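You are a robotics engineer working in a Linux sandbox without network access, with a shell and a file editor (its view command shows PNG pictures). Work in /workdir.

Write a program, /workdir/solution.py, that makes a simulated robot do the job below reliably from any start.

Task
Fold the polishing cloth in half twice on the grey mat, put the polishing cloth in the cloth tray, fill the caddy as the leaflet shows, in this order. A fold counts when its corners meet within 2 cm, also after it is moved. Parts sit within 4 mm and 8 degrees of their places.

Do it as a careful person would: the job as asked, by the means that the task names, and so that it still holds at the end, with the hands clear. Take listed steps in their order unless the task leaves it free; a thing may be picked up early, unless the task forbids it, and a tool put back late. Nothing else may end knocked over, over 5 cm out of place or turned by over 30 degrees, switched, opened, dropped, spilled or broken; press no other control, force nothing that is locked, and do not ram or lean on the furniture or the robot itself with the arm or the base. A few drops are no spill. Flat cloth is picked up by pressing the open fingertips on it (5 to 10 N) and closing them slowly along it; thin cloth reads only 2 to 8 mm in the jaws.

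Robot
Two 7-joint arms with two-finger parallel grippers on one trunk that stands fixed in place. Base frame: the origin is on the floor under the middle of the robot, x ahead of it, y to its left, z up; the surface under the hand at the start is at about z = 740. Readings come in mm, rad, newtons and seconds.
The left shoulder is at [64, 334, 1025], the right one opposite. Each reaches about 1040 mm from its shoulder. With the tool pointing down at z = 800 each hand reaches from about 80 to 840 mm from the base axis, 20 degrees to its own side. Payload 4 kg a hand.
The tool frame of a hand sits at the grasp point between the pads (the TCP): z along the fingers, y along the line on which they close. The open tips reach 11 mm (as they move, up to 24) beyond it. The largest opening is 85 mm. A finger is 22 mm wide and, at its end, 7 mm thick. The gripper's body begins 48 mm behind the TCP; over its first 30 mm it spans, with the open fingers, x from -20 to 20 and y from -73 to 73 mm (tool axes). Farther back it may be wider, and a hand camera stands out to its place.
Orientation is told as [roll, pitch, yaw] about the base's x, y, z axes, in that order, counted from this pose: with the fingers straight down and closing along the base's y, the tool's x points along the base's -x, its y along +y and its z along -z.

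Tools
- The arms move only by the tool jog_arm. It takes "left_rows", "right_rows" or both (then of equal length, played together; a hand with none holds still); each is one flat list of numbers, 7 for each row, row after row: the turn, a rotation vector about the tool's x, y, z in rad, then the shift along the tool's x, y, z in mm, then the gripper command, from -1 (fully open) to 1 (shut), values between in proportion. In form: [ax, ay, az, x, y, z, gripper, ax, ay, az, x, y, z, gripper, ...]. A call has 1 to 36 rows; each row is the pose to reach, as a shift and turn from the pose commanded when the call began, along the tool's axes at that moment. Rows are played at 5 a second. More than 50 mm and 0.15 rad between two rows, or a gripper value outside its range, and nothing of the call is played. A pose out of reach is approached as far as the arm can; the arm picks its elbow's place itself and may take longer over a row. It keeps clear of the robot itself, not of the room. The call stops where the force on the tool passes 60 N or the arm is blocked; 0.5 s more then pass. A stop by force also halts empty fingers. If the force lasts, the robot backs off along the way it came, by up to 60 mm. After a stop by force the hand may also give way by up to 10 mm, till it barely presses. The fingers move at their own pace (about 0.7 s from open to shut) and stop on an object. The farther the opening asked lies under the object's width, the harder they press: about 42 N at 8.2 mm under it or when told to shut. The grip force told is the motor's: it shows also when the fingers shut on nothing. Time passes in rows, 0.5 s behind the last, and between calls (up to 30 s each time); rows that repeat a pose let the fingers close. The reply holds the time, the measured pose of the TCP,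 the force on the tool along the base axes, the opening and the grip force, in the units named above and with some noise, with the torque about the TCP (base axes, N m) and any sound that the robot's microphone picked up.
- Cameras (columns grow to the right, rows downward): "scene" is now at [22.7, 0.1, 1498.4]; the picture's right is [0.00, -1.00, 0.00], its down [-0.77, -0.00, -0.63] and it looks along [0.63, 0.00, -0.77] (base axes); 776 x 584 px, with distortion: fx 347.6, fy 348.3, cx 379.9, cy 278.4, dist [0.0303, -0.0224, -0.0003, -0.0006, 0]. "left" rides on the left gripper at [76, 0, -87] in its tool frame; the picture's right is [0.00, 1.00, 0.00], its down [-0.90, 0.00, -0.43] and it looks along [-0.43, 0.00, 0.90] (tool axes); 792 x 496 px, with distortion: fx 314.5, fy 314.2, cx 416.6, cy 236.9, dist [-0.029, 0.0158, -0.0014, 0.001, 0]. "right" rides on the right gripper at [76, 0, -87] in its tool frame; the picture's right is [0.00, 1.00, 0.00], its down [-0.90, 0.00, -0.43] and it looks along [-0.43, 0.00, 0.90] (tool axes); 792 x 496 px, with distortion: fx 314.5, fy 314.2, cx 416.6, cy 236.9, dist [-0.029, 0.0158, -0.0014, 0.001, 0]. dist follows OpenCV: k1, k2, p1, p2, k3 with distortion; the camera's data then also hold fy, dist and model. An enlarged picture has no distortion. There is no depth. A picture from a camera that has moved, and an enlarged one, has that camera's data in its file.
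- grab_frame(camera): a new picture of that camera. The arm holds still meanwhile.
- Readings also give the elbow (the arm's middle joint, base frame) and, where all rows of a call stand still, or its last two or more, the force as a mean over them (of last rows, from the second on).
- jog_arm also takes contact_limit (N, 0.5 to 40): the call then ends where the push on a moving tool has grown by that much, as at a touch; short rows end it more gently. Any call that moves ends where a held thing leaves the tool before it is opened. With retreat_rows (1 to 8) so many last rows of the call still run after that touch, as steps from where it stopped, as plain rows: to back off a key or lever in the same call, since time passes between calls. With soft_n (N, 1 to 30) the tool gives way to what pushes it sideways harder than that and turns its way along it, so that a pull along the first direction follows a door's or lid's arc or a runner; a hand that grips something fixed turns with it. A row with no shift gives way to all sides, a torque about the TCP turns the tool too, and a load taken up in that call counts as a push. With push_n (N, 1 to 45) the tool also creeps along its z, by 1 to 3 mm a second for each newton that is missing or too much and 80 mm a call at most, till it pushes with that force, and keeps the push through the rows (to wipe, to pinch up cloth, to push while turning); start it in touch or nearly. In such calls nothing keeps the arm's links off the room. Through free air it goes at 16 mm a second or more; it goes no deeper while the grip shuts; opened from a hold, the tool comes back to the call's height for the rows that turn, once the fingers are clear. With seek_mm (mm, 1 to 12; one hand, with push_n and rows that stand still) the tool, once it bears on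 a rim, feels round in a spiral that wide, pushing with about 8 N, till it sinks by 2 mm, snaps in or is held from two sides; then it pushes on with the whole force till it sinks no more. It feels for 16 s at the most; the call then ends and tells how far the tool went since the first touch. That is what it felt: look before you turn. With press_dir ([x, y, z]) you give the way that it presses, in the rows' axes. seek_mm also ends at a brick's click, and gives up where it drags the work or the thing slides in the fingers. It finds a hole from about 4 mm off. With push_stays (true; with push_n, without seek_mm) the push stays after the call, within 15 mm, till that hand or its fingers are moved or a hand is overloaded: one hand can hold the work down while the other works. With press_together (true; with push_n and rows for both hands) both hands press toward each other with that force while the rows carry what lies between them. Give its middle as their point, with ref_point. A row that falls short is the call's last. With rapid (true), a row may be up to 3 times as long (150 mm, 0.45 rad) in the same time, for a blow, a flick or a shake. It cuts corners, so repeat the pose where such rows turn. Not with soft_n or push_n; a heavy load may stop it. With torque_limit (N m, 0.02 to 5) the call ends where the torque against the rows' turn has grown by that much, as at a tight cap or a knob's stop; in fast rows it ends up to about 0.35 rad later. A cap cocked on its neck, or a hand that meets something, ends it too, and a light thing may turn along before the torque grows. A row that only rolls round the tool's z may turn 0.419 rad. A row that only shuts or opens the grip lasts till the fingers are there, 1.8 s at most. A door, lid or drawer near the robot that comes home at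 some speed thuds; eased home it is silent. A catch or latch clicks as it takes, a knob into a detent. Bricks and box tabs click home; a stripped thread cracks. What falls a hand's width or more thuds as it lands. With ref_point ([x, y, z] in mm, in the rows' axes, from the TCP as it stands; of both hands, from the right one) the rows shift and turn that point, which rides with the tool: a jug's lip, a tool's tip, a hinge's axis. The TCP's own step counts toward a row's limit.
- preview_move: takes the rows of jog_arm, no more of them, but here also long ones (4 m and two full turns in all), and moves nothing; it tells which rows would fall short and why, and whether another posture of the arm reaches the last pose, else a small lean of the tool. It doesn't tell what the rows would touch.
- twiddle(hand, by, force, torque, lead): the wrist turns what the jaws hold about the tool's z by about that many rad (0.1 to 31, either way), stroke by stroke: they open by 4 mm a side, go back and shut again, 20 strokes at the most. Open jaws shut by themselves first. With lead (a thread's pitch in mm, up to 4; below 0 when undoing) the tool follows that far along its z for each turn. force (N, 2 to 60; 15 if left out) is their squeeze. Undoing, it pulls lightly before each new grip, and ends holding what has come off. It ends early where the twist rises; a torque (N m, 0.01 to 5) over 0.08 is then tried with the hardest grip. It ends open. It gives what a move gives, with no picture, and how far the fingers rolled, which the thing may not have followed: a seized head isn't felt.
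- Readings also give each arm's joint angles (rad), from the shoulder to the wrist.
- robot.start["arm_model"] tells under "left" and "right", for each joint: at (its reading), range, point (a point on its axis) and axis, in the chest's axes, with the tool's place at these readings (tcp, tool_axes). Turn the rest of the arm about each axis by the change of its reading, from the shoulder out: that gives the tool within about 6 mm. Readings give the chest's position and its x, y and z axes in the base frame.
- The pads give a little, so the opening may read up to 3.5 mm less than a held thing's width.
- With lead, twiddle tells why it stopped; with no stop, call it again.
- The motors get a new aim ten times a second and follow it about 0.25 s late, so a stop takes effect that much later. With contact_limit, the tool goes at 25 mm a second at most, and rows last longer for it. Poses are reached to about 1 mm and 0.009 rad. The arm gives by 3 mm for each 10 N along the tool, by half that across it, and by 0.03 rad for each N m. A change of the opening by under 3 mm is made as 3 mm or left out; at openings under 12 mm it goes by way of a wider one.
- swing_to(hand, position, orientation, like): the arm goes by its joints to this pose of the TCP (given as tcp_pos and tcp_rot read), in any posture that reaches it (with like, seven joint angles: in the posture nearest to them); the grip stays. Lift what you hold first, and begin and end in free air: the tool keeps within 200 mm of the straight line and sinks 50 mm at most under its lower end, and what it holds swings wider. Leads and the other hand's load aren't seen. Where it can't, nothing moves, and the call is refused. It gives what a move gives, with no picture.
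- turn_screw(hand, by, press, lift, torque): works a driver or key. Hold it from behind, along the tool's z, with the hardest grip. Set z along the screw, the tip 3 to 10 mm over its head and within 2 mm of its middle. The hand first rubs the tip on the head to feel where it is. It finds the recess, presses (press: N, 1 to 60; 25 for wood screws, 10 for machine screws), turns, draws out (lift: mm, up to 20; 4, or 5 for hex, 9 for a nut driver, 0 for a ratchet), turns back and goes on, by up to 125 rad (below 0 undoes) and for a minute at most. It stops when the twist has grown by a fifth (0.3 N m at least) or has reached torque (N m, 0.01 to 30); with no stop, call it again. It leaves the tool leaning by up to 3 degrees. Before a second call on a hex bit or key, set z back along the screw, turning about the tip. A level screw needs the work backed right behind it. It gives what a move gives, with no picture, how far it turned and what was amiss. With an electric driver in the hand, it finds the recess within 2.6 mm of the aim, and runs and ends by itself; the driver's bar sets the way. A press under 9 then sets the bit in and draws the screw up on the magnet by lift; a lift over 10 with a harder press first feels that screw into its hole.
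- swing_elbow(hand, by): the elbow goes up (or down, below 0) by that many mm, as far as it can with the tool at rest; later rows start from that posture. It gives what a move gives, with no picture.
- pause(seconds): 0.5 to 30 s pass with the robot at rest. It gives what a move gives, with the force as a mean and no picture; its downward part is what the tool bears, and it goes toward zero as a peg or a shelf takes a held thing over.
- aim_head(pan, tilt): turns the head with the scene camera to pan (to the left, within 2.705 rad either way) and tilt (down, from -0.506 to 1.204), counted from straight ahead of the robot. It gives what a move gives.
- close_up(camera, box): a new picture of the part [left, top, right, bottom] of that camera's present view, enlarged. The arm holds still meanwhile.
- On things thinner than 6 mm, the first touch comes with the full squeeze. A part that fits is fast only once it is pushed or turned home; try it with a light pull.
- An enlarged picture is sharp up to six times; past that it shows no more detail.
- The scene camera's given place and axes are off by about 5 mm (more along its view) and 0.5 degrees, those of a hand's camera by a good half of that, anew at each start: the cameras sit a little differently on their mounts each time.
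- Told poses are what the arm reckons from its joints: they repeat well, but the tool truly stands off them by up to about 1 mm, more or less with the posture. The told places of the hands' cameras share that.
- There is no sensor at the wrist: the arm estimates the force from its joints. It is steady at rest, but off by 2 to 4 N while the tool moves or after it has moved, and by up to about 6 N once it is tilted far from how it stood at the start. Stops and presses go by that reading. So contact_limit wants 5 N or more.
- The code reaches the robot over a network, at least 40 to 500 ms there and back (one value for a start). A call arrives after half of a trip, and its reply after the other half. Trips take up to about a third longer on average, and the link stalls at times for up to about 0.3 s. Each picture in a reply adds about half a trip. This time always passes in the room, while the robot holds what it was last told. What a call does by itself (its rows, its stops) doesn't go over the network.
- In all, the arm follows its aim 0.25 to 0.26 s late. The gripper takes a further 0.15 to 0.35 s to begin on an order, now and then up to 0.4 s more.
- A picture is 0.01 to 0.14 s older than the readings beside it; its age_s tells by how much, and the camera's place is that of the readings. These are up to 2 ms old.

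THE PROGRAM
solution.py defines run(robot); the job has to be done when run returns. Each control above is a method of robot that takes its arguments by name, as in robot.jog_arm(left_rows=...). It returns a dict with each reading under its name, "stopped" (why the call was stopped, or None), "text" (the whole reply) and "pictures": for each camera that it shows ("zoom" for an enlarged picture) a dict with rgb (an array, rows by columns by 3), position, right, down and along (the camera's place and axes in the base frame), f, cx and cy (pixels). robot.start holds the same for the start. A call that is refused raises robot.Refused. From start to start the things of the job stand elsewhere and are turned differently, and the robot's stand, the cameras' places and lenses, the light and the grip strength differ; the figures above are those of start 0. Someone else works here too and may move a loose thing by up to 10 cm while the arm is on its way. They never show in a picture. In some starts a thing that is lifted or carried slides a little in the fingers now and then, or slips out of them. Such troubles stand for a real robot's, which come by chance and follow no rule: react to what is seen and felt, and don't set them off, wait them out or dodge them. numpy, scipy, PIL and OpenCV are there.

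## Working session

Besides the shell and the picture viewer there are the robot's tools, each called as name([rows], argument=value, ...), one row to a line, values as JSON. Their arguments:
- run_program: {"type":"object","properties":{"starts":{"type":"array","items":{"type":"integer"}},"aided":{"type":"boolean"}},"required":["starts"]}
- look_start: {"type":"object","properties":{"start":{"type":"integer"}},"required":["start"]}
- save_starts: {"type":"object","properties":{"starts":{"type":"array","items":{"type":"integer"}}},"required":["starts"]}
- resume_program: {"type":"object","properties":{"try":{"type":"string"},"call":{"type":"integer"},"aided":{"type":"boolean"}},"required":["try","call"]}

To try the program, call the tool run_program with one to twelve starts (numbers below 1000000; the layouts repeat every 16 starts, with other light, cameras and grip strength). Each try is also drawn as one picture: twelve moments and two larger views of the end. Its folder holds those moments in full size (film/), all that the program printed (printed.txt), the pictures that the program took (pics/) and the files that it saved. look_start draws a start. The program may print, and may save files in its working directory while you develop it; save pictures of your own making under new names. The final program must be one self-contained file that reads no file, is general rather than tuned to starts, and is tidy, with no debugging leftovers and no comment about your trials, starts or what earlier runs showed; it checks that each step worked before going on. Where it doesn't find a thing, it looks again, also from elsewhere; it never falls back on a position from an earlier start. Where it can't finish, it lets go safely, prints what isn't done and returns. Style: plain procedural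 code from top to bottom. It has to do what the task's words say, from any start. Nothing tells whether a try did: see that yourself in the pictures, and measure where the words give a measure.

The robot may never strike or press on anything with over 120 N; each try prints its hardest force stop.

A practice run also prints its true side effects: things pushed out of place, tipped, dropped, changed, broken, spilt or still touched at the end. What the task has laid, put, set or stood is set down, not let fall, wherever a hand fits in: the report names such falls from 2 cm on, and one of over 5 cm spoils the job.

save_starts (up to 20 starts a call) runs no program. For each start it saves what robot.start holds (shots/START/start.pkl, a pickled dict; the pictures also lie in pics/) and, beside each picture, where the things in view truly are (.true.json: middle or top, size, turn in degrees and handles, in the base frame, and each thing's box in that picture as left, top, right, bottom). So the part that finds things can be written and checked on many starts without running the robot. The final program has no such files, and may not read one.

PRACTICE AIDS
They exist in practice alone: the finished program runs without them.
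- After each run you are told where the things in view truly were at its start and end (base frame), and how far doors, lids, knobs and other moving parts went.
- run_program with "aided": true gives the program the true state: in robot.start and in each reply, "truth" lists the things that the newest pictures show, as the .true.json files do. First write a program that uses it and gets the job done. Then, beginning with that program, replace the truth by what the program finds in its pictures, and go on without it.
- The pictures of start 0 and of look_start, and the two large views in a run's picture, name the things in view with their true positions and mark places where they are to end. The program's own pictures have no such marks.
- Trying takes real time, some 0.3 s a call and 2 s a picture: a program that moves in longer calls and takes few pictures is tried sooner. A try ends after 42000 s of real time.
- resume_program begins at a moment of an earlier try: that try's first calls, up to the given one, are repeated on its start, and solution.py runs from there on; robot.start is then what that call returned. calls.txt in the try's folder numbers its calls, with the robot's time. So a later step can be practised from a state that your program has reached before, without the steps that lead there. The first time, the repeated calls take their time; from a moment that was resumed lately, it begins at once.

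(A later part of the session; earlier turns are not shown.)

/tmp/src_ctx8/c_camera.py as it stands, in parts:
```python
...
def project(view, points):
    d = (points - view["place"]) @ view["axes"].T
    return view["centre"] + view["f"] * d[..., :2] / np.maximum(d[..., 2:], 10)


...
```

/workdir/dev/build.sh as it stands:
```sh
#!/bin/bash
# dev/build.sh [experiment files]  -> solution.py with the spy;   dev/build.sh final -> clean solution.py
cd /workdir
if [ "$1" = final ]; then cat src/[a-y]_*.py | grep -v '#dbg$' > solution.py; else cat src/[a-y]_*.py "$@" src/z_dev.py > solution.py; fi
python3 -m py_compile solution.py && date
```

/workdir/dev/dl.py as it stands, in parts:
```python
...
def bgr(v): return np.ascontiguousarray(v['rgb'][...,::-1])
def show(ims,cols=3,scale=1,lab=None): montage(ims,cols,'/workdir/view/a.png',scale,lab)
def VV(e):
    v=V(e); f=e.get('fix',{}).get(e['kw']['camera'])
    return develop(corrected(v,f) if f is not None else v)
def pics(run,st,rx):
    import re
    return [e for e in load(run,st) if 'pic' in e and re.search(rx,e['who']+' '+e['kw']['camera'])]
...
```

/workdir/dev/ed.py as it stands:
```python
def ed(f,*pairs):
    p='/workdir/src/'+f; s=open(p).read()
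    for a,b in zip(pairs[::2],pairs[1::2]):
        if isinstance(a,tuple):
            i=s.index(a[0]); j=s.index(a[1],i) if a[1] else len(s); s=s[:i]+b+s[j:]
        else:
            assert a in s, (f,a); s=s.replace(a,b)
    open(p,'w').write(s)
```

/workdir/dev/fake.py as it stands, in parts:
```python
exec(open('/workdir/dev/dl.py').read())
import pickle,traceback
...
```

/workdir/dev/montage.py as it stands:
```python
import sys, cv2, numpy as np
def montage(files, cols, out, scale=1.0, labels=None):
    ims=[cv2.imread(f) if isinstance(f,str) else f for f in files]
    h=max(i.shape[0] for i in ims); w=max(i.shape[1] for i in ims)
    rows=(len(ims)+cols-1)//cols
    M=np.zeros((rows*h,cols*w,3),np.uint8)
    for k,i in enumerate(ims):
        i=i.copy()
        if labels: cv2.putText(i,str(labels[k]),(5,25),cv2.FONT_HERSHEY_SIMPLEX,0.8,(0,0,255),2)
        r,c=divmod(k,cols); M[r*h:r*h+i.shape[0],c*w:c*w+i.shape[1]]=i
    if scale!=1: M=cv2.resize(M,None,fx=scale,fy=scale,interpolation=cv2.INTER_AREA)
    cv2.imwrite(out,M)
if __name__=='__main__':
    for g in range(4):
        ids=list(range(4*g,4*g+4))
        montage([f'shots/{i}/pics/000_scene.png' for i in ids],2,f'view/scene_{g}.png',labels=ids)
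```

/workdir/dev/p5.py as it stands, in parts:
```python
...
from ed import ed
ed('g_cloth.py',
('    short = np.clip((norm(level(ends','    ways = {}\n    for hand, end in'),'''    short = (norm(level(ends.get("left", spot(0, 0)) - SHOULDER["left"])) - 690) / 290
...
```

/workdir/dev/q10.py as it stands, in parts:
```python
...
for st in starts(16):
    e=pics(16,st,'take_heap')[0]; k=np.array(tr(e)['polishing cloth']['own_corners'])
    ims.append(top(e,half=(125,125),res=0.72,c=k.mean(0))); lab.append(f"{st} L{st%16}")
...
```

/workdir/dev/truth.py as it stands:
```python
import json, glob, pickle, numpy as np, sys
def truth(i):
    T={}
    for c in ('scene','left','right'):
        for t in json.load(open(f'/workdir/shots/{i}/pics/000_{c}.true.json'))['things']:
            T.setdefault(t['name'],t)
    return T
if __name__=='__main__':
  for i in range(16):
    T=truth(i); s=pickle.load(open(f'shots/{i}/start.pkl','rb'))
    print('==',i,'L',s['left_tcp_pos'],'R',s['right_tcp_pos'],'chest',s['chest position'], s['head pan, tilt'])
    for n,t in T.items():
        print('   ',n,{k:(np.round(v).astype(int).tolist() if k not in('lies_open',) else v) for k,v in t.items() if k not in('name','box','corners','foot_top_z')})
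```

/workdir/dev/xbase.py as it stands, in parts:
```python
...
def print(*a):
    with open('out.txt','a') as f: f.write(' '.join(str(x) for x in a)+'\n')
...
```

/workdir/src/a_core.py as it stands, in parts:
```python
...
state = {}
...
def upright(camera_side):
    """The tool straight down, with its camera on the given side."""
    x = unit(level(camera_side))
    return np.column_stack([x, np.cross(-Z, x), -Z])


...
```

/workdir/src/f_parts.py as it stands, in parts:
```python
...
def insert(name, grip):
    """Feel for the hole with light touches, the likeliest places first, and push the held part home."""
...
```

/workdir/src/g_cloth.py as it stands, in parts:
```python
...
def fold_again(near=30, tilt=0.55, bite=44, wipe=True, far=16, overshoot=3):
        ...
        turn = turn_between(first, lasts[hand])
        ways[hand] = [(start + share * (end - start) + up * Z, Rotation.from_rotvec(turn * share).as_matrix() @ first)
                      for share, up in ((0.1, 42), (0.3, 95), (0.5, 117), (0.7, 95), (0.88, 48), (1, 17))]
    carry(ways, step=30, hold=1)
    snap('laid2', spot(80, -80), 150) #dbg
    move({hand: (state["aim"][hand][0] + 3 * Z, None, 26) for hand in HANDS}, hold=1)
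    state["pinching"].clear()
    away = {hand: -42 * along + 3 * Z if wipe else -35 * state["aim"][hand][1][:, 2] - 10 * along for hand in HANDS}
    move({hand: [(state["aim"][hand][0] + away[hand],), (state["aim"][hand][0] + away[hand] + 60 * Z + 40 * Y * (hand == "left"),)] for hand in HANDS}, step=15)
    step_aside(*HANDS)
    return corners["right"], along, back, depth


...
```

```bash
cd /workdir; sed -i '/^V2/,/^def first/{s/\.42/.36/g;s/\.25,/.2,/g}' dev/h4.py; grep -A1 ^V2 dev/h4.py; python3 dev/fake.py "[(24,.36,44,1)]" "(-.6,.6)" 2>&1 | cut -c1-170 | grep -E 'BAD|Err|Fail|fold_again13';python3 dev/fake.py "[(34,.2,52,0)]" "(.7,-.5)" 2>&1 | cut -c1-170 | grep -E 'BAD|Err|Fail|fold_again13'; dev/build.sh dev/h4.py; python3 -c "
print([ (864+16*v+(5*v+3)%16, (864+16*v+(5*v+3)%16)%16, (864+16*v)//16%12) for v in range(12)])"
```

```text
V2 = [(24, .2, 44, 0), (24, .36, 44, 1), (34, .2, 44, 1), (34, .36, 44, 0), (24, .2, 52, 1), (24, .36, 52, 0),
      (34, .2, 52, 0), (34, .36, 52, 1), (24, .2, 44, 1), (24, .36, 44, 0), (34, .2, 44, 0), (34, .36, 44, 1)]
Failed: the right elbow would come too near the wall
fold_again1308         wall=161.49@303/185 lim=0.22@353/85 j6=-0.01@353/85 wr=100.54@453/85 sep=32.35@253/135 [8, 18, 13, 15]
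fold_again1310         wall=160.08@303/185 lim=0.22@353/85 j6=-0.00@353/85 wr=100.54@453/85 sep=27.11@253/135 [8, 18, 0, 2]
fold_again1313         wall=112.46@303/185 lim=0.21@353/85 j6=0.03@353/85 wr=108.43@453/85 sep=35.27@253/135 [8, 18, 0, 8]
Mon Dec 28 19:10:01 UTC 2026
[(867, 3, 6), (888, 8, 7), (909, 13, 8), (914, 2, 9), (935, 7, 10), (956, 12, 11), (961, 1, 0), (982, 6, 1), (1003, 11, 2), (1008, 0, 3), (1029, 5, 4), (1050, 10, 5)]
```

```bash
cd /workdir; python3 - <<'E'
import sys; sys.path.insert(0,'/workdir/dev')
from ed import ed
ed('g_cloth.py','''(state["aim"][hand][0] + away[hand] + 60 * Z + 40 * Y * (hand == "left"),)]''','''(state["aim"][hand][0] + away[hand] + 60 * Z + 40 * Y * (hand == "left"), upright(X) if hand == "right" else None)]''')
E
python3 dev/fake.py "[(24,.36,44,1)]" "(-.6,.6)" 2>&1 | cut -c1-170 | grep -E 'BAD|Err|Fail|fold_again13|^[0-9]';python3 dev/fake.py "[(24,.36,52,0)]" "(.7,-.5)" 2>&1 | cut -c1-170 | grep -E 'BAD|Err|Fail|fold_again13'; dev/build.sh dev/h4.py
```

```text
253 135 0 83 101 158 183
303 185 0 83 101 158 183
353 185 0 83 101 158 183
353 135 0 83 101 158 183
353 85 0 83 102 159 183
403 185 0 83 102 159 183
403 135 0 83 102 159 183
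453 85 0 84 102 157 182
fold_again1308         wall=74.06@353/185 lim=0.16@253/135 j6=-0.08@353/85 wr=111.97@453/85 sep=37.88@253/135 [8, 18, 13, 15]
fold_again1310         wall=73.30@353/185 lim=0.16@253/135 j6=-0.07@353/85 wr=111.97@453/85 sep=32.99@253/135 [8, 18, 0, 2]
fold_again1313         wall=30.18@253/135 lim=0.16@253/135 j6=-0.04@353/85 wr=74.26@453/85 sep=18.78@453/85 [8, 18, 7, 8]
step_aside<fold_again1314 wall=76.75@303/185 lim=0.42@253/135 j6=0.64@353/85 wr=74.26@453/85 sep=18.78@453/85 [8, 18, 0, 11]
fold_again1308         wall=83.13@353/185 lim=0.17@253/135 j6=-0.07@353/85 wr=109.68@453/85 sep=38.45@253/135 [8, 18, 13, 15]
fold_again1310         wall=82.60@353/185 lim=0.17@253/135 j6=-0.06@353/85 wr=109.68@453/85 sep=33.59@253/135 [8, 18, 0, 2]
fold_again1313         wall=53.39@303/185 lim=0.17@253/135 j6=-0.02@353/85 wr=97.72@453/85 sep=41.39@253/135 [8, 18, 0, 8]
step_aside<fold_again1314 wall=84.52@303/185 lim=0.45@253/135 j6=0.64@353/85 wr=97.72@453/85 sep=43.68@453/85 [8, 18, 0, 9]
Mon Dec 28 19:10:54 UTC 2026
```

```bash
cd /workdir; sed -i 's/upright(X) if hand == "right" else None)/pointed(upright(X), X, 0.15) if hand == "right" else None)/' src/g_cloth.py; dev/build.sh dev/h4.py
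```

```text
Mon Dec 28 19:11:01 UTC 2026
```

run_program(starts=[867,888,909,914,935,956,961,982,1003,1008,1028,1050], aided=true)

```text
start 867: the program ran to its end; ended at 178 s after 86 calls; force stops 0; side effects: none; picture: runs/019_start867/film.png
truly, at the start (base frame, mm): polishing cloth middle [644.0, -39.0, 760.0], its own corners [[731.0, -46.0, 746.0], [662.0, -112.0, 741.0], [558.0, -4.0, 741.0], [709.0, 45.0, 743.0]], 24% lying open; grey mat top [748.0, -35.0, 740.0], turned -90.0 degrees; tray top [618.0, 300.0, 744.0], turned -90.0 degrees; four-hole caddy middle [679.0, -294.0, 754.0], turned -92.0 degrees; cleaner bottle middle [596.0, -136.0, 796.0], turned -25.0 degrees; dust blower middle [868.0, -440.0, 804.0], turned 87.0 degrees; swab tube middle [712.0, -376.0, 782.0], turned -160.0 degrees; lens brush middle [493.0, -279.0, 748.0], turned 68.0 degrees; cloth tray middle [618.0, 300.0, 751.0], turned -90.0 degrees
truly, at the end (base frame, mm): polishing cloth middle [523.0, -1.0, 743.0], its own corners [[463.0, -163.0, 741.0], [436.0, 147.0, 744.0], [430.0, 141.0, 741.0], [475.0, -162.0, 742.0]], 51% lying open; grey mat top [748.0, -35.0, 740.0], turned -90.0 degrees; tray top [618.0, 304.0, 744.0], turned -91.0 degrees; four-hole caddy middle [679.0, -294.0, 754.0], turned -92.0 degrees; cleaner bottle middle [547.0, -376.0, 796.0], turned -25.0 degrees; dust blower middle [868.0, -440.0, 804.0], turned 87.0 degrees; swab tube middle [712.0, -376.0, 782.0], turned -160.0 degrees; lens brush middle [493.0, -279.0, 748.0], turned 68.0 degrees; cloth tray middle [618.0, 304.0, 751.0], turned -91.0 degrees; caddy leaflet middle [904.0, -100.0, 873.0], turned -88.0 degrees; scrap tray middle [688.0, 530.0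, 754.0], turned -90.0 degrees
gave up cloth a finger met something on its way to the cloth

start 888: the program ran to its end; ended at 358 s after 161 calls; force stops 0; side effects: none; picture: runs/019_start888/film.png
truly, at the start (base frame, mm): polishing cloth middle [412.0, -35.0, 760.0], its own corners [[500.0, -40.0, 747.0], [452.0, -116.0, 741.0], [325.0, -32.0, 741.0], [425.0, 73.0, 741.0]], 24% lying open; grey mat top [598.0, -85.0, 740.0], turned -90.0 degrees; tray top [468.0, 250.0, 744.0], turned -90.0 degrees; four-hole caddy middle [412.0, -268.0, 754.0], turned 171.0 degrees; cleaner bottle middle [476.0, -525.0, 796.0], turned -143.0 degrees; dust blower middle [633.0, -353.0, 804.0], turned -52.0 degrees; swab tube middle [603.0, -209.0, 782.0], turned 22.0 degrees; lens brush middle [318.0, -409.0, 748.0], turned 84.0 degrees; cloth tray middle [468.0, 250.0, 751.0], turned -90.0 degrees; caddy leaflet middle [789.0, -287.0, 873.0], turned -89.0 degrees
truly, at the end (base frame, mm): polishing cloth middle [457.0, 241.0, 753.0], its own corners [[371.0, 204.0, 759.0], [390.0, 159.0, 749.0], [370.0, 201.0, 745.0], [381.0, 176.0, 765.0]], 25% lying open; grey mat top [598.0, -85.0, 740.0], turned -90.0 degrees; tray top [468.0, 250.0, 744.0], turned -90.0 degrees; four-hole caddy middle [413.0, -369.0, 754.0], turned 172.0 degrees; cleaner bottle middle [476.0, -525.0, 796.0], turned -143.0 degrees; dust blower middle [633.0, -353.0, 804.0], turned -52.0 degrees; swab tube middle [534.0, -344.0, 782.0], turned 22.0 degrees; lens brush middle [318.0, -409.0, 748.0], turned 84.0 degrees; scrap tray middle [538.0, 480.0, 754.0], turned -90.0 degrees; cloth tray middle [468.0, 250.0, 751.0], turned -90.0 degrees; controller faceplate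 middle [498.0, 685.0, 761.0], turned -90.0 degrees; game controller middle [474.0, 685.0, 751.0], turned -90.0 degrees; caddy leaflet middle [789.0, -287.0, 873.0], turned -89.0 degrees

start 909: the program ran to its end; ended at 221 s after 98 calls; force stops 0; side effects: none; picture: runs/019_start909/film.png
truly, at the start (base frame, mm): polishing cloth middle [519.0, -161.0, 759.0], its own corners [[606.0, -150.0, 752.0], [582.0, -222.0, 742.0], [439.0, -176.0, 741.0], [517.0, -57.0, 742.0]], 24% lying open; grey mat top [698.0, -135.0, 740.0], turned -90.0 degrees; tray top [568.0, 200.0, 744.0], turned -90.0 degrees; four-hole caddy middle [619.0, -433.0, 754.0], turned -78.0 degrees; cleaner bottle middle [652.0, -546.0, 796.0], turned 134.0 degrees; dust blower middle [486.0, -547.0, 804.0], turned -171.0 degrees; swab tube middle [551.0, -285.0, 782.0], turned -48.0 degrees; lens brush middle [405.0, -412.0, 748.0], turned 71.0 degrees
truly, at the end (base frame, mm): polishing cloth middle [507.0, -104.0, 745.0], its own corners [[424.0, 29.0, 757.0], [473.0, 28.0, 750.0], [468.0, -277.0, 741.0], [397.0, -159.0, 741.0]], 50% lying open; grey mat top [698.0, -135.0, 740.0], turned -90.0 degrees; tray top [568.0, 200.0, 744.0], turned -90.0 degrees; four-hole caddy middle [619.0, -433.0, 754.0], turned -78.0 degrees; cleaner bottle middle [652.0, -546.0, 796.0], turned 134.0 degrees; dust blower middle [486.0, -547.0, 804.0], turned -171.0 degrees; swab tube middle [476.0, -394.0, 782.0], turned -48.0 degrees; lens brush middle [405.0, -412.0, 748.0], turned 71.0 degrees; cloth tray middle [568.0, 200.0, 751.0], turned -90.0 degrees; scrap tray middle [638.0, 430.0, 754.0], turned -90.0 degrees
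gave up cloth bad fold 1

start 914: the program ran to its end; ended at 339 s after 132 calls; force stops 0; side effects: none; picture: runs/019_start914/film.png
truly, at the start (base frame, mm): polishing cloth middle [443.0, 14.0, 758.0], its own corners [[539.0, 15.0, 746.0], [496.0, -63.0, 741.0], [356.0, 21.0, 741.0], [477.0, 101.0, 745.0]], 26% lying open; grey mat top [648.0, -35.0, 740.0], turned -90.0 degrees; tray top [518.0, 300.0, 744.0], turned -90.0 degrees; four-hole caddy middle [623.0, -371.0, 754.0], turned -38.0 degrees; cleaner bottle middle [471.0, -281.0, 796.0], turned 3.0 degrees; dust blower middle [493.0, -415.0, 804.0], turned 100.0 degrees; swab tube middle [567.0, -108.0, 782.0], turned -89.0 degrees; lens brush middle [423.0, -219.0, 748.0], turned 91.0 degrees; cloth tray middle [518.0, 300.0, 751.0], turned -90.0 degrees
truly, at the end (base frame, mm): polishing cloth middle [463.0, -90.0, 747.0], its own corners [[393.0, -166.0, 762.0], [378.0, -151.0, 750.0], [393.0, -173.0, 741.0], [517.0, -15.0, 748.0]], 26% lying open; grey mat top [648.0, -35.0, 740.0], turned -90.0 degrees; tray top [518.0, 300.0, 744.0], turned -90.0 degrees; four-hole caddy middle [623.0, -371.0, 754.0], turned -38.0 degrees; cleaner bottle middle [505.0, -295.0, 796.0], turned 3.0 degrees; dust blower middle [493.0, -415.0, 804.0], turned 100.0 degrees; swab tube middle [343.0, -295.0, 782.0], turned -89.0 degrees; lens brush middle [401.0, -236.0, 748.0], turned 0.0 degrees; cloth tray middle [518.0, 300.0, 751.0], turned -90.0 degrees; scrap tray middle [588.0, 530.0, 754.0], turned -90.0 degrees
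gave up cloth bad fold 2

start 935: the program ran to its end; ended at 264 s after 127 calls; force stops 0; side effects: none; picture: runs/019_start935/film.png
truly, at the start (base frame, mm): polishing cloth middle [526.0, 1.0, 758.0], its own corners [[611.0, 1.0, 743.0], [557.0, -70.0, 742.0], [436.0, 12.0, 741.0], [528.0, 118.0, 741.0]], 24% lying open; grey mat top [648.0, -35.0, 740.0], turned -90.0 degrees; tray top [518.0, 300.0, 744.0], turned -90.0 degrees; four-hole caddy middle [581.0, -228.0, 754.0], turned 171.0 degrees; cleaner bottle middle [330.0, -181.0, 796.0], turned -71.0 degrees; dust blower middle [566.0, -425.0, 804.0], turned -157.0 degrees; swab tube middle [428.0, -218.0, 782.0], turned -147.0 degrees; lens brush middle [401.0, -381.0, 748.0], turned 116.0 degrees; cloth tray middle [518.0, 300.0, 751.0], turned -90.0 degrees
truly, at the end (base frame, mm): polishing cloth middle [465.0, -99.0, 747.0], its own corners [[402.0, -188.0, 754.0], [380.0, -155.0, 746.0], [396.0, -175.0, 741.0], [508.0, -51.0, 760.0]], 26% lying open; grey mat top [648.0, -35.0, 740.0], turned -90.0 degrees; tray top [518.0, 300.0, 744.0], turned -90.0 degrees; four-hole caddy middle [621.0, -258.0, 754.0], turned 171.0 degrees; cleaner bottle middle [464.0, -316.0, 796.0], turned -71.0 degrees; dust blower middle [566.0, -425.0, 804.0], turned -157.0 degrees; swab tube middle [664.0, -356.0, 782.0], turned -148.0 degrees; lens brush middle [401.0, -381.0, 748.0], turned 116.0 degrees; cloth tray middle [518.0, 300.0, 751.0], turned -90.0 degrees; scrap tray middle [588.0, 530.0, 754.0], turned -90.0 degrees
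gave up cloth bad fold 2

start 956: the program ran to its end; ended at 234 s after 117 calls; force stops 0; side effects: none; picture: runs/019_start956/film.png
truly, at the start (base frame, mm): polishing cloth middle [531.0, -3.0, 763.0], its own corners [[602.0, 21.0, 757.0], [569.0, -65.0, 741.0], [445.0, 12.0, 741.0], [533.0, 108.0, 743.0]], 22% lying open; grey mat top [748.0, -35.0, 740.0], turned -90.0 degrees; tray top [618.0, 300.0, 744.0], turned -90.0 degrees; four-hole caddy middle [708.0, -204.0, 754.0], turned 126.0 degrees; cleaner bottle middle [813.0, -341.0, 796.0], turned -93.0 degrees; dust blower middle [644.0, -396.0, 804.0], turned -154.0 degrees; swab tube middle [471.0, -452.0, 782.0], turned -99.0 degrees; lens brush middle [529.0, -400.0, 748.0], turned 104.0 degrees; cloth tray middle [618.0, 300.0, 751.0], turned -90.0 degrees
truly, at the end (base frame, mm): polishing cloth middle [618.0, 299.0, 753.0], its own corners [[563.0, 205.0, 745.0], [546.0, 250.0, 756.0], [546.0, 214.0, 745.0], [566.0, 255.0, 764.0]], 24% lying open; grey mat top [748.0, -35.0, 740.0], turned -90.0 degrees; tray top [618.0, 300.0, 744.0], turned -90.0 degrees; four-hole caddy middle [708.0, -204.0, 754.0], turned 126.0 degrees; cleaner bottle middle [813.0, -341.0, 796.0], turned -93.0 degrees; dust blower middle [644.0, -396.0, 804.0], turned -154.0 degrees; swab tube middle [471.0, -452.0, 782.0], turned -99.0 degrees; lens brush middle [529.0, -400.0, 748.0], turned 104.0 degrees; cloth tray middle [618.0, 300.0, 751.0], turned -90.0 degrees; scrap tray middle [688.0, 530.0, 754.0], turned -90.0 degrees; game controller middle [624.0, 735.0, 751.0], turned -90.0 degrees; controller faceplate middle [648.0, 735.0, 761.0], turned -90.0 degrees

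start 961: the program ran to its end; ended at 188 s after 100 calls; force stops 0; side effects: none; picture: runs/019_start961/film.png
truly, at the start (base frame, mm): polishing cloth middle [484.0, -39.0, 759.0], its own corners [[577.0, -45.0, 747.0], [541.0, -118.0, 747.0], [396.0, -44.0, 741.0], [453.0, 78.0, 741.0]], 27% lying open; grey mat top [648.0, -35.0, 740.0], turned -90.0 degrees; tray top [518.0, 300.0, 744.0], turned -90.0 degrees; four-hole caddy middle [572.0, -216.0, 754.0], turned -157.0 degrees; cleaner bottle middle [709.0, -330.0, 796.0], turned 71.0 degrees; dust blower middle [333.0, -321.0, 804.0], turned 40.0 degrees; swab tube middle [501.0, -363.0, 782.0], turned 31.0 degrees; lens brush middle [415.0, -286.0, 748.0], turned 94.0 degrees; cloth tray middle [518.0, 300.0, 751.0], turned -90.0 degrees; caddy leaflet middle [819.0, -48.0, 873.0], turned -109.0 degrees
truly, at the end (base frame, mm): polishing cloth middle [468.0, -102.0, 747.0], its own corners [[411.0, -147.0, 759.0], [379.0, -160.0, 744.0], [397.0, -179.0, 741.0], [489.0, -42.0, 767.0]], 25% lying open; grey mat top [648.0, -35.0, 740.0], turned -90.0 degrees; tray top [518.0, 300.0, 744.0], turned -90.0 degrees; four-hole caddy middle [572.0, -317.0, 754.0], turned -157.0 degrees; cleaner bottle middle [709.0, -330.0, 796.0], turned 71.0 degrees; dust blower middle [333.0, -321.0, 804.0], turned 40.0 degrees; swab tube middle [501.0, -363.0, 782.0], turned 31.0 degrees; lens brush middle [415.0, -286.0, 748.0], turned 94.0 degrees; cloth tray middle [518.0, 300.0, 751.0], turned -90.0 degrees; scrap tray middle [588.0, 530.0, 754.0], turned -90.0 degrees
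gave up cloth bad fold 2

start 982: the program ran to its end; ended at 254 s after 117 calls; force stops 0; side effects: none; picture: runs/019_start982/film.png
truly, at the start (base frame, mm): polishing cloth middle [527.0, -50.0, 759.0], its own corners [[617.0, -13.0, 744.0], [589.0, -94.0, 741.0], [423.0, -75.0, 741.0], [511.0, 58.0, 742.0]], 27% lying open; grey mat top [648.0, -35.0, 740.0], turned -90.0 degrees; tray top [518.0, 300.0, 744.0], turned -90.0 degrees; four-hole caddy middle [543.0, -305.0, 754.0], turned -98.0 degrees; cleaner bottle middle [731.0, -424.0, 796.0], turned 19.0 degrees; dust blower middle [376.0, -82.0, 804.0], turned -70.0 degrees; swab tube middle [631.0, -100.0, 782.0], turned -140.0 degrees; lens brush middle [364.0, -304.0, 748.0], turned 113.0 degrees; cloth tray middle [518.0, 300.0, 751.0], turned -90.0 degrees
truly, at the end (base frame, mm): polishing cloth middle [474.0, -91.0, 747.0], its own corners [[421.0, -184.0, 741.0], [398.0, -138.0, 743.0], [405.0, -166.0, 742.0], [513.0, -63.0, 759.0]], 26% lying open; grey mat top [648.0, -35.0, 740.0], turned -90.0 degrees; tray top [518.0, 300.0, 744.0], turned -90.0 degrees; four-hole caddy middle [543.0, -305.0, 754.0], turned -98.0 degrees; cleaner bottle middle [731.0, -424.0, 796.0], turned 19.0 degrees; dust blower middle [463.0, -413.0, 804.0], turned -131.0 degrees; swab tube middle [684.0, -373.0, 782.0], turned -140.0 degrees; lens brush middle [364.0, -304.0, 748.0], turned 113.0 degrees; cloth tray middle [518.0, 300.0, 751.0], turned -90.0 degrees; scrap tray middle [588.0, 530.0, 754.0], turned -90.0 degrees
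gave up cloth bad fold 2

start 1003: the program ran to its end; ended at 175 s after 85 calls; force stops 0; side effects: none; picture: runs/019_start1003/film.png
truly, at the start (base frame, mm): polishing cloth middle [580.0, -143.0, 759.0], its own corners [[667.0, -138.0, 748.0], [622.0, -205.0, 741.0], [493.0, -136.0, 741.0], [590.0, -27.0, 741.0]], 23% lying open; grey mat top [748.0, -85.0, 740.0], turned -90.0 degrees; tray top [618.0, 250.0, 744.0], turned -90.0 degrees; four-hole caddy middle [676.0, -361.0, 754.0], turned 83.0 degrees; cleaner bottle middle [447.0, -476.0, 796.0], turned 16.0 degrees; dust blower middle [660.0, -467.0, 804.0], turned 33.0 degrees; swab tube middle [569.0, -499.0, 782.0], turned -175.0 degrees; lens brush middle [504.0, -390.0, 748.0], turned 84.0 degrees; cloth tray middle [618.0, 250.0, 751.0], turned -90.0 degrees
truly, at the end (base frame, mm): polishing cloth middle [527.0, -151.0, 746.0], its own corners [[452.0, -223.0, 762.0], [443.0, -211.0, 746.0], [451.0, -223.0, 741.0], [572.0, -97.0, 757.0]], 26% lying open; grey mat top [748.0, -85.0, 740.0], turned -90.0 degrees; tray top [618.0, 250.0, 744.0], turned -90.0 degrees; four-hole caddy middle [676.0, -361.0, 754.0], turned 83.0 degrees; cleaner bottle middle [447.0, -476.0, 796.0], turned 16.0 degrees; dust blower middle [660.0, -467.0, 804.0], turned 33.0 degrees; swab tube middle [569.0, -499.0, 782.0], turned -175.0 degrees; lens brush middle [504.0, -390.0, 748.0], turned 84.0 degrees; cloth tray middle [618.0, 250.0, 751.0], turned -90.0 degrees; scrap tray middle [688.0, 480.0, 754.0], turned -90.0 degrees
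gave up cloth bad fold 2

start 1008: the program ran to its end; ended at 224 s after 101 calls; force stops 0; side effects: none; picture: runs/019_start1008/film.png
truly, at the start (base frame, mm): polishing cloth middle [626.0, -17.0, 757.0], its own corners [[721.0, -24.0, 747.0], [672.0, -97.0, 741.0], [537.0, -4.0, 741.0], [664.0, 80.0, 741.0]], 26% lying open; grey mat top [748.0, -35.0, 740.0], turned -90.0 degrees; tray top [618.0, 300.0, 744.0], turned -90.0 degrees; four-hole caddy middle [623.0, -223.0, 754.0], turned 147.0 degrees; cleaner bottle middle [902.0, -445.0, 796.0], turned 73.0 degrees; dust blower middle [618.0, -462.0, 804.0], turned 132.0 degrees; swab tube middle [542.0, -399.0, 782.0], turned 159.0 degrees; lens brush middle [465.0, -322.0, 748.0], turned 77.0 degrees; cloth tray middle [618.0, 300.0, 751.0], turned -90.0 degrees
truly, at the end (base frame, mm): polishing cloth middle [531.0, -95.0, 745.0], its own corners [[480.0, -190.0, 741.0], [454.0, -163.0, 752.0], [454.0, -175.0, 741.0], [581.0, -32.0, 754.0]], 27% lying open; grey mat top [748.0, -35.0, 740.0], turned -90.0 degrees; tray top [618.0, 300.0, 744.0], turned -90.0 degrees; four-hole caddy middle [673.0, -253.0, 754.0], turned 147.0 degrees; cleaner bottle middle [902.0, -445.0, 796.0], turned 73.0 degrees; dust blower middle [618.0, -462.0, 804.0], turned 132.0 degrees; swab tube middle [542.0, -399.0, 782.0], turned 159.0 degrees; lens brush middle [465.0, -322.0, 748.0], turned 77.0 degrees; cloth tray middle [618.0, 300.0, 751.0], turned -90.0 degrees; scrap tray middle [688.0, 530.0, 754.0], turned -90.0 degrees
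gave up cloth bad fold 2

start 1028: the program ran to its end; ended at 191 s after 90 calls; force stops 0; side effects: none; picture: runs/019_start1028/film.png
truly, at the start (base frame, mm): polishing cloth middle [616.0, -192.0, 761.0], its own corners [[698.0, -164.0, 752.0], [664.0, -240.0, 741.0], [502.0, -212.0, 741.0], [618.0, -86.0, 741.0]], 24% lying open; grey mat top [798.0, -135.0, 740.0], turned -90.0 degrees; tray top [668.0, 200.0, 744.0], turned -90.0 degrees; four-hole caddy middle [624.0, -451.0, 754.0], turned 1.0 degrees; cleaner bottle middle [797.0, -432.0, 796.0], turned -145.0 degrees; dust blower middle [705.0, -439.0, 804.0], turned -94.0 degrees; swab tube middle [510.0, -555.0, 782.0], turned -35.0 degrees; lens brush middle [530.0, -341.0, 748.0], turned 62.0 degrees
truly, at the end (base frame, mm): polishing cloth middle [574.0, -121.0, 742.0], its own corners [[487.0, 16.0, 743.0], [530.0, -275.0, 746.0], [507.0, -271.0, 744.0], [490.0, 36.0, 741.0]], 51% lying open; grey mat top [798.0, -135.0, 740.0], turned -90.0 degrees; tray top [668.0, 200.0, 744.0], turned -90.0 degrees; four-hole caddy middle [624.0, -451.0, 754.0], turned 1.0 degrees; cleaner bottle middle [797.0, -432.0, 796.0], turned -145.0 degrees; dust blower middle [705.0, -439.0, 804.0], turned -94.0 degrees; swab tube middle [510.0, -555.0, 782.0], turned -35.0 degrees; lens brush middle [513.0, -374.0, 748.0], turned 90.0 degrees; cloth tray middle [668.0, 200.0, 751.0], turned -90.0 degrees; caddy leaflet middle [953.0, -140.0, 873.0], turned -89.0 degrees
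gave up cloth the cloth slipped

start 1050: the program ran to its end; ended at 216 s after 99 calls; force stops 0; side effects: none; picture: runs/019_start1050/film.png
truly, at the start (base frame, mm): polishing cloth middle [512.0, 8.0, 758.0], its own corners [[602.0, 45.0, 748.0], [571.0, -37.0, 741.0], [412.0, -29.0, 741.0], [503.0, 107.0, 745.0]], 27% lying open; grey mat top [698.0, -35.0, 740.0], turned -90.0 degrees; tray top [568.0, 300.0, 744.0], turned -90.0 degrees; four-hole caddy middle [621.0, -320.0, 754.0], turned -100.0 degrees; cleaner bottle middle [534.0, -412.0, 796.0], turned 64.0 degrees; dust blower middle [741.0, -466.0, 804.0], turned -146.0 degrees; swab tube middle [559.0, -151.0, 782.0], turned 5.0 degrees; lens brush middle [467.0, -383.0, 748.0], turned 84.0 degrees; cloth tray middle [568.0, 300.0, 751.0], turned -90.0 degrees
truly, at the end (base frame, mm): polishing cloth middle [489.0, -86.0, 747.0], its own corners [[448.0, -153.0, 767.0], [407.0, -155.0, 754.0], [398.0, -157.0, 741.0], [554.0, -8.0, 746.0]], 28% lying open; grey mat top [698.0, -35.0, 740.0], turned -90.0 degrees; tray top [568.0, 300.0, 744.0], turned -90.0 degrees; four-hole caddy middle [621.0, -320.0, 754.0], turned -100.0 degrees; cleaner bottle middle [534.0, -412.0, 796.0], turned 64.0 degrees; dust blower middle [741.0, -466.0, 804.0], turned -146.0 degrees; swab tube middle [392.0, -292.0, 782.0], turned 4.0 degrees; lens brush middle [467.0, -383.0, 748.0], turned 84.0 degrees; cloth tray middle [568.0, 300.0, 751.0], turned -90.0 degrees; scrap tray middle [638.0, 530.0, 754.0], turned -90.0 degrees
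gave up cloth bad fold 2
```

```bash
cd /workdir; for d in runs/019_start*; do echo "== ${d#*start} $(grep -E '^(taut|tip|edge|W |E1|K (laid2|fold2|pat12|tray)|V |depth|FAILED)' $d/out.txt | sed -E 's/^taut [0-9.]+ ([0-9]+).*/T\1/; s/^edge .* (\[[^ ]*\])$/f\1/; s/^tip (.)[a-z]* (\[[^ ]*\]) [^ ]* /tip\1\2/; s/\.[0-9]0\b//g; s/^(E1|V |K |FAILED)/\n  \1/' | tr '\n' ' ' | sed -E 's/   +/\n  /g')"; done
```

```text
== 1003 W 1 3 W 1 3 T139 f[11,10,89] tipr[-5,-65,0]10.07 W 1 1 T358 f[20,1,34] tipl[-11,17,0]1.25 W 1 1 T280 f[1.13,1.96,0.32] f[0.59,2.03,0.35]
  E1 [-5,-6,0] [-6,12,7]
  E1 [-9,-5,0] [-7,10,3]
  V 34 0 44 1 f[10,7,3] depth 154.89 W 2 3 W 2 8
  K laid2 [[13,-124,16],[-8,-147,6],[-0,-158,1],[118,-25,23]] 44
  K fold2 [[-0,-158,22],[-9,-146,6],[-1,-158,1],[120,-32,17]] 34 175
  FAILED second 2 bad fold 2 
== 1008 W 1 3 W 1 4 T129 f[10,4,51] tipr[1,-90,0]4.32 W 1 2 T355 f[2,24,69] tipl[42,60,0]1.86 W 1 1 T292 f[3.35,2.44,4.64] f[4.16,2.26,3.61]
  E1 [-19,-8,1] [4,-1,8]
  E1 [-19,-8,1] [4,0,10]
  V 34 0.36 44 0 f[10,13,6] depth 157.02 W 2 2 W 2 2
  K laid2 [[29,-121,18],[-2,-146,12],[-2,-158,1],[124,-15,17]] 30
  K fold2 [[24,-173,1],[-2,-146,12],[-2,-158,1],[125,-15,14]] 30 192
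  FAILED second 3 bad fold 2 
== 1028 W 1 1 W 1 3 T202 f[7,10,52] tipr[-8,-77,0]10.28 W 1 2 T350 f[1,24,67] tipl[19,34,0]1.31 W 1 0 W 1 1 T284 f[2.83,4.16,5.23] f[2.74,3.55,3.74]
  FAILED first 4 the cloth slipped 
== 1050 W 1 2 W 1 4 T126 f[13,7,90] tipr[4,-13,0]6.57 W 1 2 T343 f[7,24,73] tipl[34,49,0]1.34 W 1 1 T300 f[4.14,2.95,2.45] f[4.68,2.73,0.16]
  E1 [6,1,14] [11,3,16]
  E1 [3,0,11] [10,-10,6]
  V 24 0.36 52 0 f[13,16,2] depth 148.55 W 2 10 W 2 4
  K laid2 [[50,-125,30],[5,-142,14],[-4,-144,1],[148,-6,15]] 38
  K fold2 [[46,-140,27],[5,-142,14],[-4,-144,1],[152,5,6]] 33 216
  FAILED second 5 bad fold 2 
== 867 W 1 3 W 1 3 T128 f[4,8,67] tipr[-1,51,0]6.87 W 1 3 T273 f[15,5,37] tipl[33,-49,0]5.29 W 1 1 T266 f[3,11,8] f[3,11,8]
  E1 [12,2,2] [-5,3,11]
  E1 [6,6,3] [-12,-1,-1]
  V 34 0 52 0 f[9,6,6] depth 149.52
  FAILED second 6 a finger met something on its way to the cloth 
== 888 W 1 3 W 1 11 T109 f[13,6,85] tipr[30,-1,0]5.62 W 1 2 T312 f[20,25,8] f[12,19,32] W 1 2 2 T408 f[27,23,20] tipl[40,22,0]3.69 W 1 2 T286 f[2.59,4.58,2.5] f[2.96,5.09,3] W 1 2 2 T283 f[4,20,8] f[4,20,8]
  E1 [4,4,7] [-35,-13,26]
  E1 [4,6,10] [-40,-16,14]
  V 34 0.36 52 1 f[12,12,4] depth 137.29 W 2 3 W 2 3
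  K laid2 [[17,-108,21],[44,-133,1],[4,-146,19],[27,-111,28]] 42
  K fold2 [[2,-141,25],[44,-134,1],[1,-148,1],[13,-179,16]] 30 57
  K pat12 [[1,-151,19],[44,-134,1],[1,-148,1],[11,-178,15]] 29 57 W 3 10
  K tray [[1,271,19],[20,226,9],[0,268,5],[11,243,25]] 43 50 
== 909 W 1 2 W 1 8 T138 f[12,6,90] tipr[13,-43,0]6.28 W 1 2 T347 f[3,17,3] tipl[42,63,0]2.89 W 1 0 W 1 2 T282 f[4,20,31] tipr[-9,103,0]13 W 1 2 T261 f[13,3,6] f[13,3,6]
  E1 [-49,1,7] [-71,118,0]
  FAILED mend 8 bad fold 1 
== 914 W 1 3 W 1 6 T126 f[12,5,69] tipr[11,-90,0]4.69 W 1 2 T366 f[2,25,68] tipl[29,50,0]1.85 W 1 2 T282 f[5.23,2.15,2.27] f[4.22,2.02,2.24]
  E1 [-5,0,11] [-14,18,5]
  E1 [-11,2,1] [-15,19,9]
  V 24 0.36 44 0 f[4,16,6] depth 157.16 W 2 9 W 2 2
  K laid2 [[7,-113,22],[-17,-138,10],[-2,-159,1],[123,-7,13]] 42
  K fold2 [[-2,-152,22],[-17,-137,10],[-2,-159,1],[122,-1,8]] 35 201
  FAILED second 9 bad fold 2 
== 935 W 1 2 W 1 4 T110 f[9,5,66] tipr[30,-114,0]5.05 W 1 2 T306 f[14,28,83] tipl[93,48,0]5 W 1 1 T279 f[3.47,3.86,2.37] f[1.96,1.06,1.04]
  E1 [-2,-3,15] [-9,17,6]
  E1 [-7,-1,0] [-11,15,3]
  V 34 0 44 0 f[7,10,3] depth 152.61 W 2 10 W 2 2
  K laid2 [[22,-120,24],[-13,-137,5],[1,-156,2],[113,-37,26]] 39
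  K fold2 [[7,-169,14],[-15,-136,6],[1,-156,1],[113,-32,20]] 39 173
  FAILED second 10 bad fold 2 
== 956 W 1 7 W 1 2 T172 f[5,5,50] tipr[11,-91,0]5.12 W 1 2 T367 f[26,1,85] tipl[-1,17,0]1.38 W 1 1 T291 f[2,16,23] f[2,16,23]
  E1 [-11,12,1] [-12,-36,1]
  E1 [-11,12,1] [-11,-38,0]
  V 34 0.36 44 1 f[5,18,7] depth 156.21 W 2 2 W 2 0 W 2 0 W 2 2
  K laid2 [[80,-119,40],[13,-144,3],[24,-118,1],[44,-102,16]] 47
  K fold2 [[83,-157,24],[14,-152,1],[25,-117,1],[42,-126,42]] 53 74
  K pat12 [[82,-165,1],[16,-149,1],[22,-117,1],[41,-153,22]] 41 77 W 3 6
  K tray [[108,220,5],[91,265,16],[91,229,5],[111,270,24]] 49 54 
== 961 W 1 2 W 1 2 T143 f[13,12,83] tipr[1,-69,0]11.59 W 1 2 T368 f[2,25,69] tipl[4,30,0]1.33 W 1 0 W 1 1 T286 f[4.08,1.98,2.84] f[4.08,1.98,2.84]
  E1 [-13,3,11] [-11,14,5]
  E1 [-13,5,8] [-13,14,2]
  V 24 0 44 0 f[3,13,1] depth 151.28 W 2 6 W 2 2
  K laid2 [[28,-126,22],[-16,-147,4],[2,-166,1],[95,-30,26]] 38
  K fold2 [[16,-134,19],[-16,-147,4],[2,-166,1],[94,-29,27]] 31 167
  FAILED second 0 bad fold 2 
== 982 W 1 2 W 1 3 T133 f[2,5,76] tipr[-1,-44,0]5.48 W 1 2 T351 f[26,5,108] tipl[-9,19,0]5.82 W 1 1 T283 f[2.41,2.45,5.86] f[2.41,2.45,5.86]
  E1 [3,8,7] [-5,25,-2]
  E1 [2,9,4] [-4,25,-2]
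  V 24 0.36 44 1 f[12,8,1] depth 141.52 W 2 4 W 2 3
  K laid2 [[30,-102,11],[3,-123,3],[10,-150,5],[103,-18,36]] 36
  K fold2 [[26,-168,1],[3,-122,3],[10,-150,2],[118,-47,19]] 35 153
  FAILED second 1 bad fold 2 
```

```bash
cd /workdir; cat > dev/q16.py <<'E'
exec(open('/workdir/dev/dl.py').read())
ims=[];lab=[]
for st in (1003,1008,1050,914,935,961,982,867):
    P=pics('019',st,'oblique<mend')
    for e in P[:2]:
        v=VV(e); im=bgr(v).copy()
        T=[t for t in e['r']['truth'] if t['name']=='polishing cloth'][0]
        for i,k in enumerate(np.array(T['own_corners'])):
            p=project(v,k).astype(int); cv2.circle(im,tuple(map(int,p)),5,(0,0,255),1); cv2.putText(im,str(i),(int(p[0])+6,int(p[1])+18),0,.7,(0,0,255),2)
        h,w=im.shape[:2]; im=im[:,w//2-300:w//2+300]
        ims.append(cv2.resize(im,(380,314),interpolation=cv2.INTER_AREA)); lab.append(f"{st} {e['kw']['camera']}")
show(ims,4,1,lab)
E
python3 dev/q16.py
```

```text
(no output)
```

View /workdir/view/a.png

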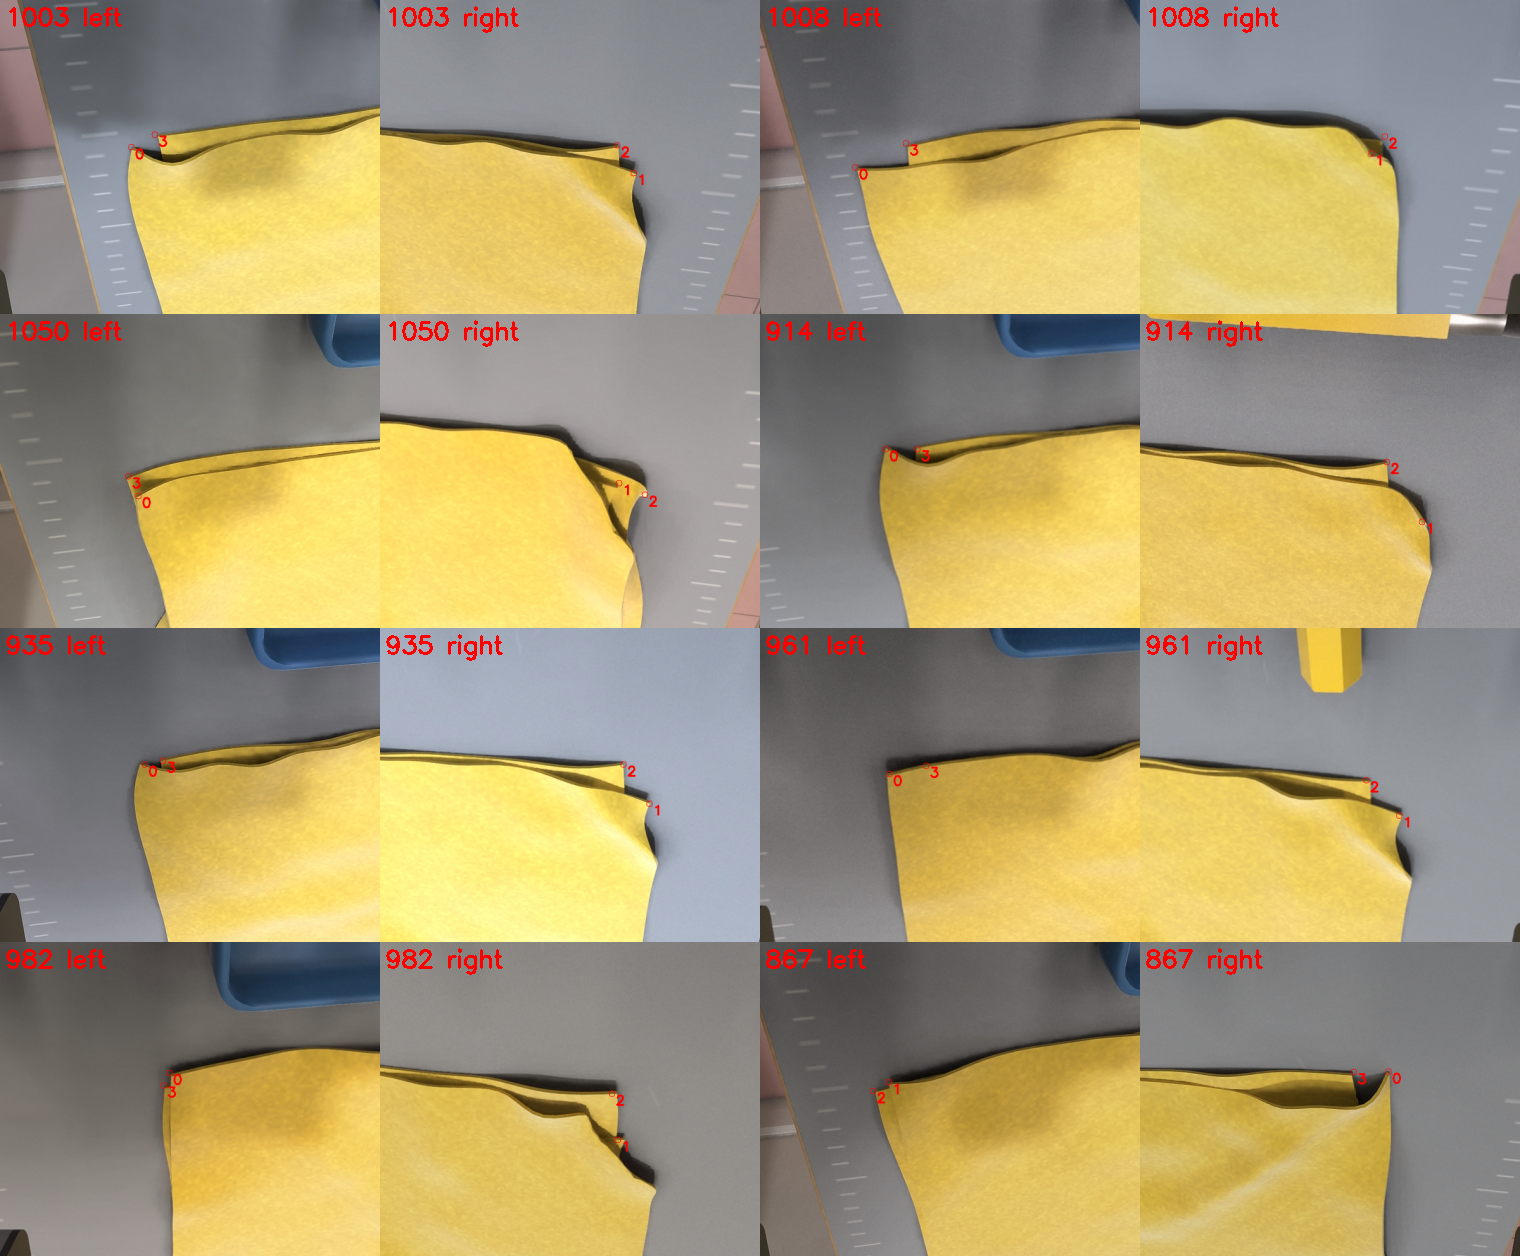

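```bash
cd /workdir; grep -nE '^#(6[0-9]|7[0-9]|8[0-2]) ' runs/019_start961/out.txt | cut -c1-90 | sed -n '1,40p' | awk -F: '{print $2}' | tr '\n' ';' | sed -E 's/ \|[^;]*//g'; echo; sed -n '68,72p' runs/019_start961/calls.txt | cut -c1-100; grep -E '^(calib|origin)' runs/019_start961/out.txt
```

```text
#60 [118 1271] jog_a release<spread<first;#61 [120 1300] jog_a release<spread<first;#62 [122 1340] jog_a sweep<pinch<spread;#63 [124 1387] jog_a sweep<pinch<spread;#64 [126 1444] jog_a sweep<pinch<spread;#65 [126 1462] jog_a pinch<spread<first;#66 [128 1487] jog_a sweep<pinch<spread;#67 [130 1525] jog_a sweep<pinch<spread;#68 [132 1566] jog_a sweep<pinch<spread;#69 [135 1624] jog_a carry<carry_abreast<hang_taut;#70 [138 1656] jog_a carry<carry_abreast<hang_taut;#71 [139 1672] jog_a carry<carry_abreast<hang_taut;#72 [143 1713] jog_a carry<carry_abreast<lay_out;#73 [143 1715] close cloth_outline<lay_out<spread scene;#74 [147 1774] jog_a carry<fold_once<first;#75 [148 1797] jog_a release<fold_once<first;#76 [150 1813] jog_a release<fold_once<first;#77 [152 1820] jog_a step_aside<first<succeeds;#78 [152 1823] close corner_shots<mend<succeeds scene;#79 [154 1832] jog_a pat<mend<succeeds;#80 [157 1854] jog_a pat<mend<succeeds;#81 [158 1864] jog_a pat<mend<succeeds;#82 [160 1869] jog_a oblique<mend<succeeds;
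68 131.7 s jog_arm
69 135.2 s jog_arm
70 137.6 s jog_arm
71 139.2 s jog_arm
72 143.2 s jog_arm
calib [[518,300,740],[571,-217,768]] [-1,-3,-13] [-9,4,17] 295.84 -487.59
origin [395,-13,740] 295.84
```

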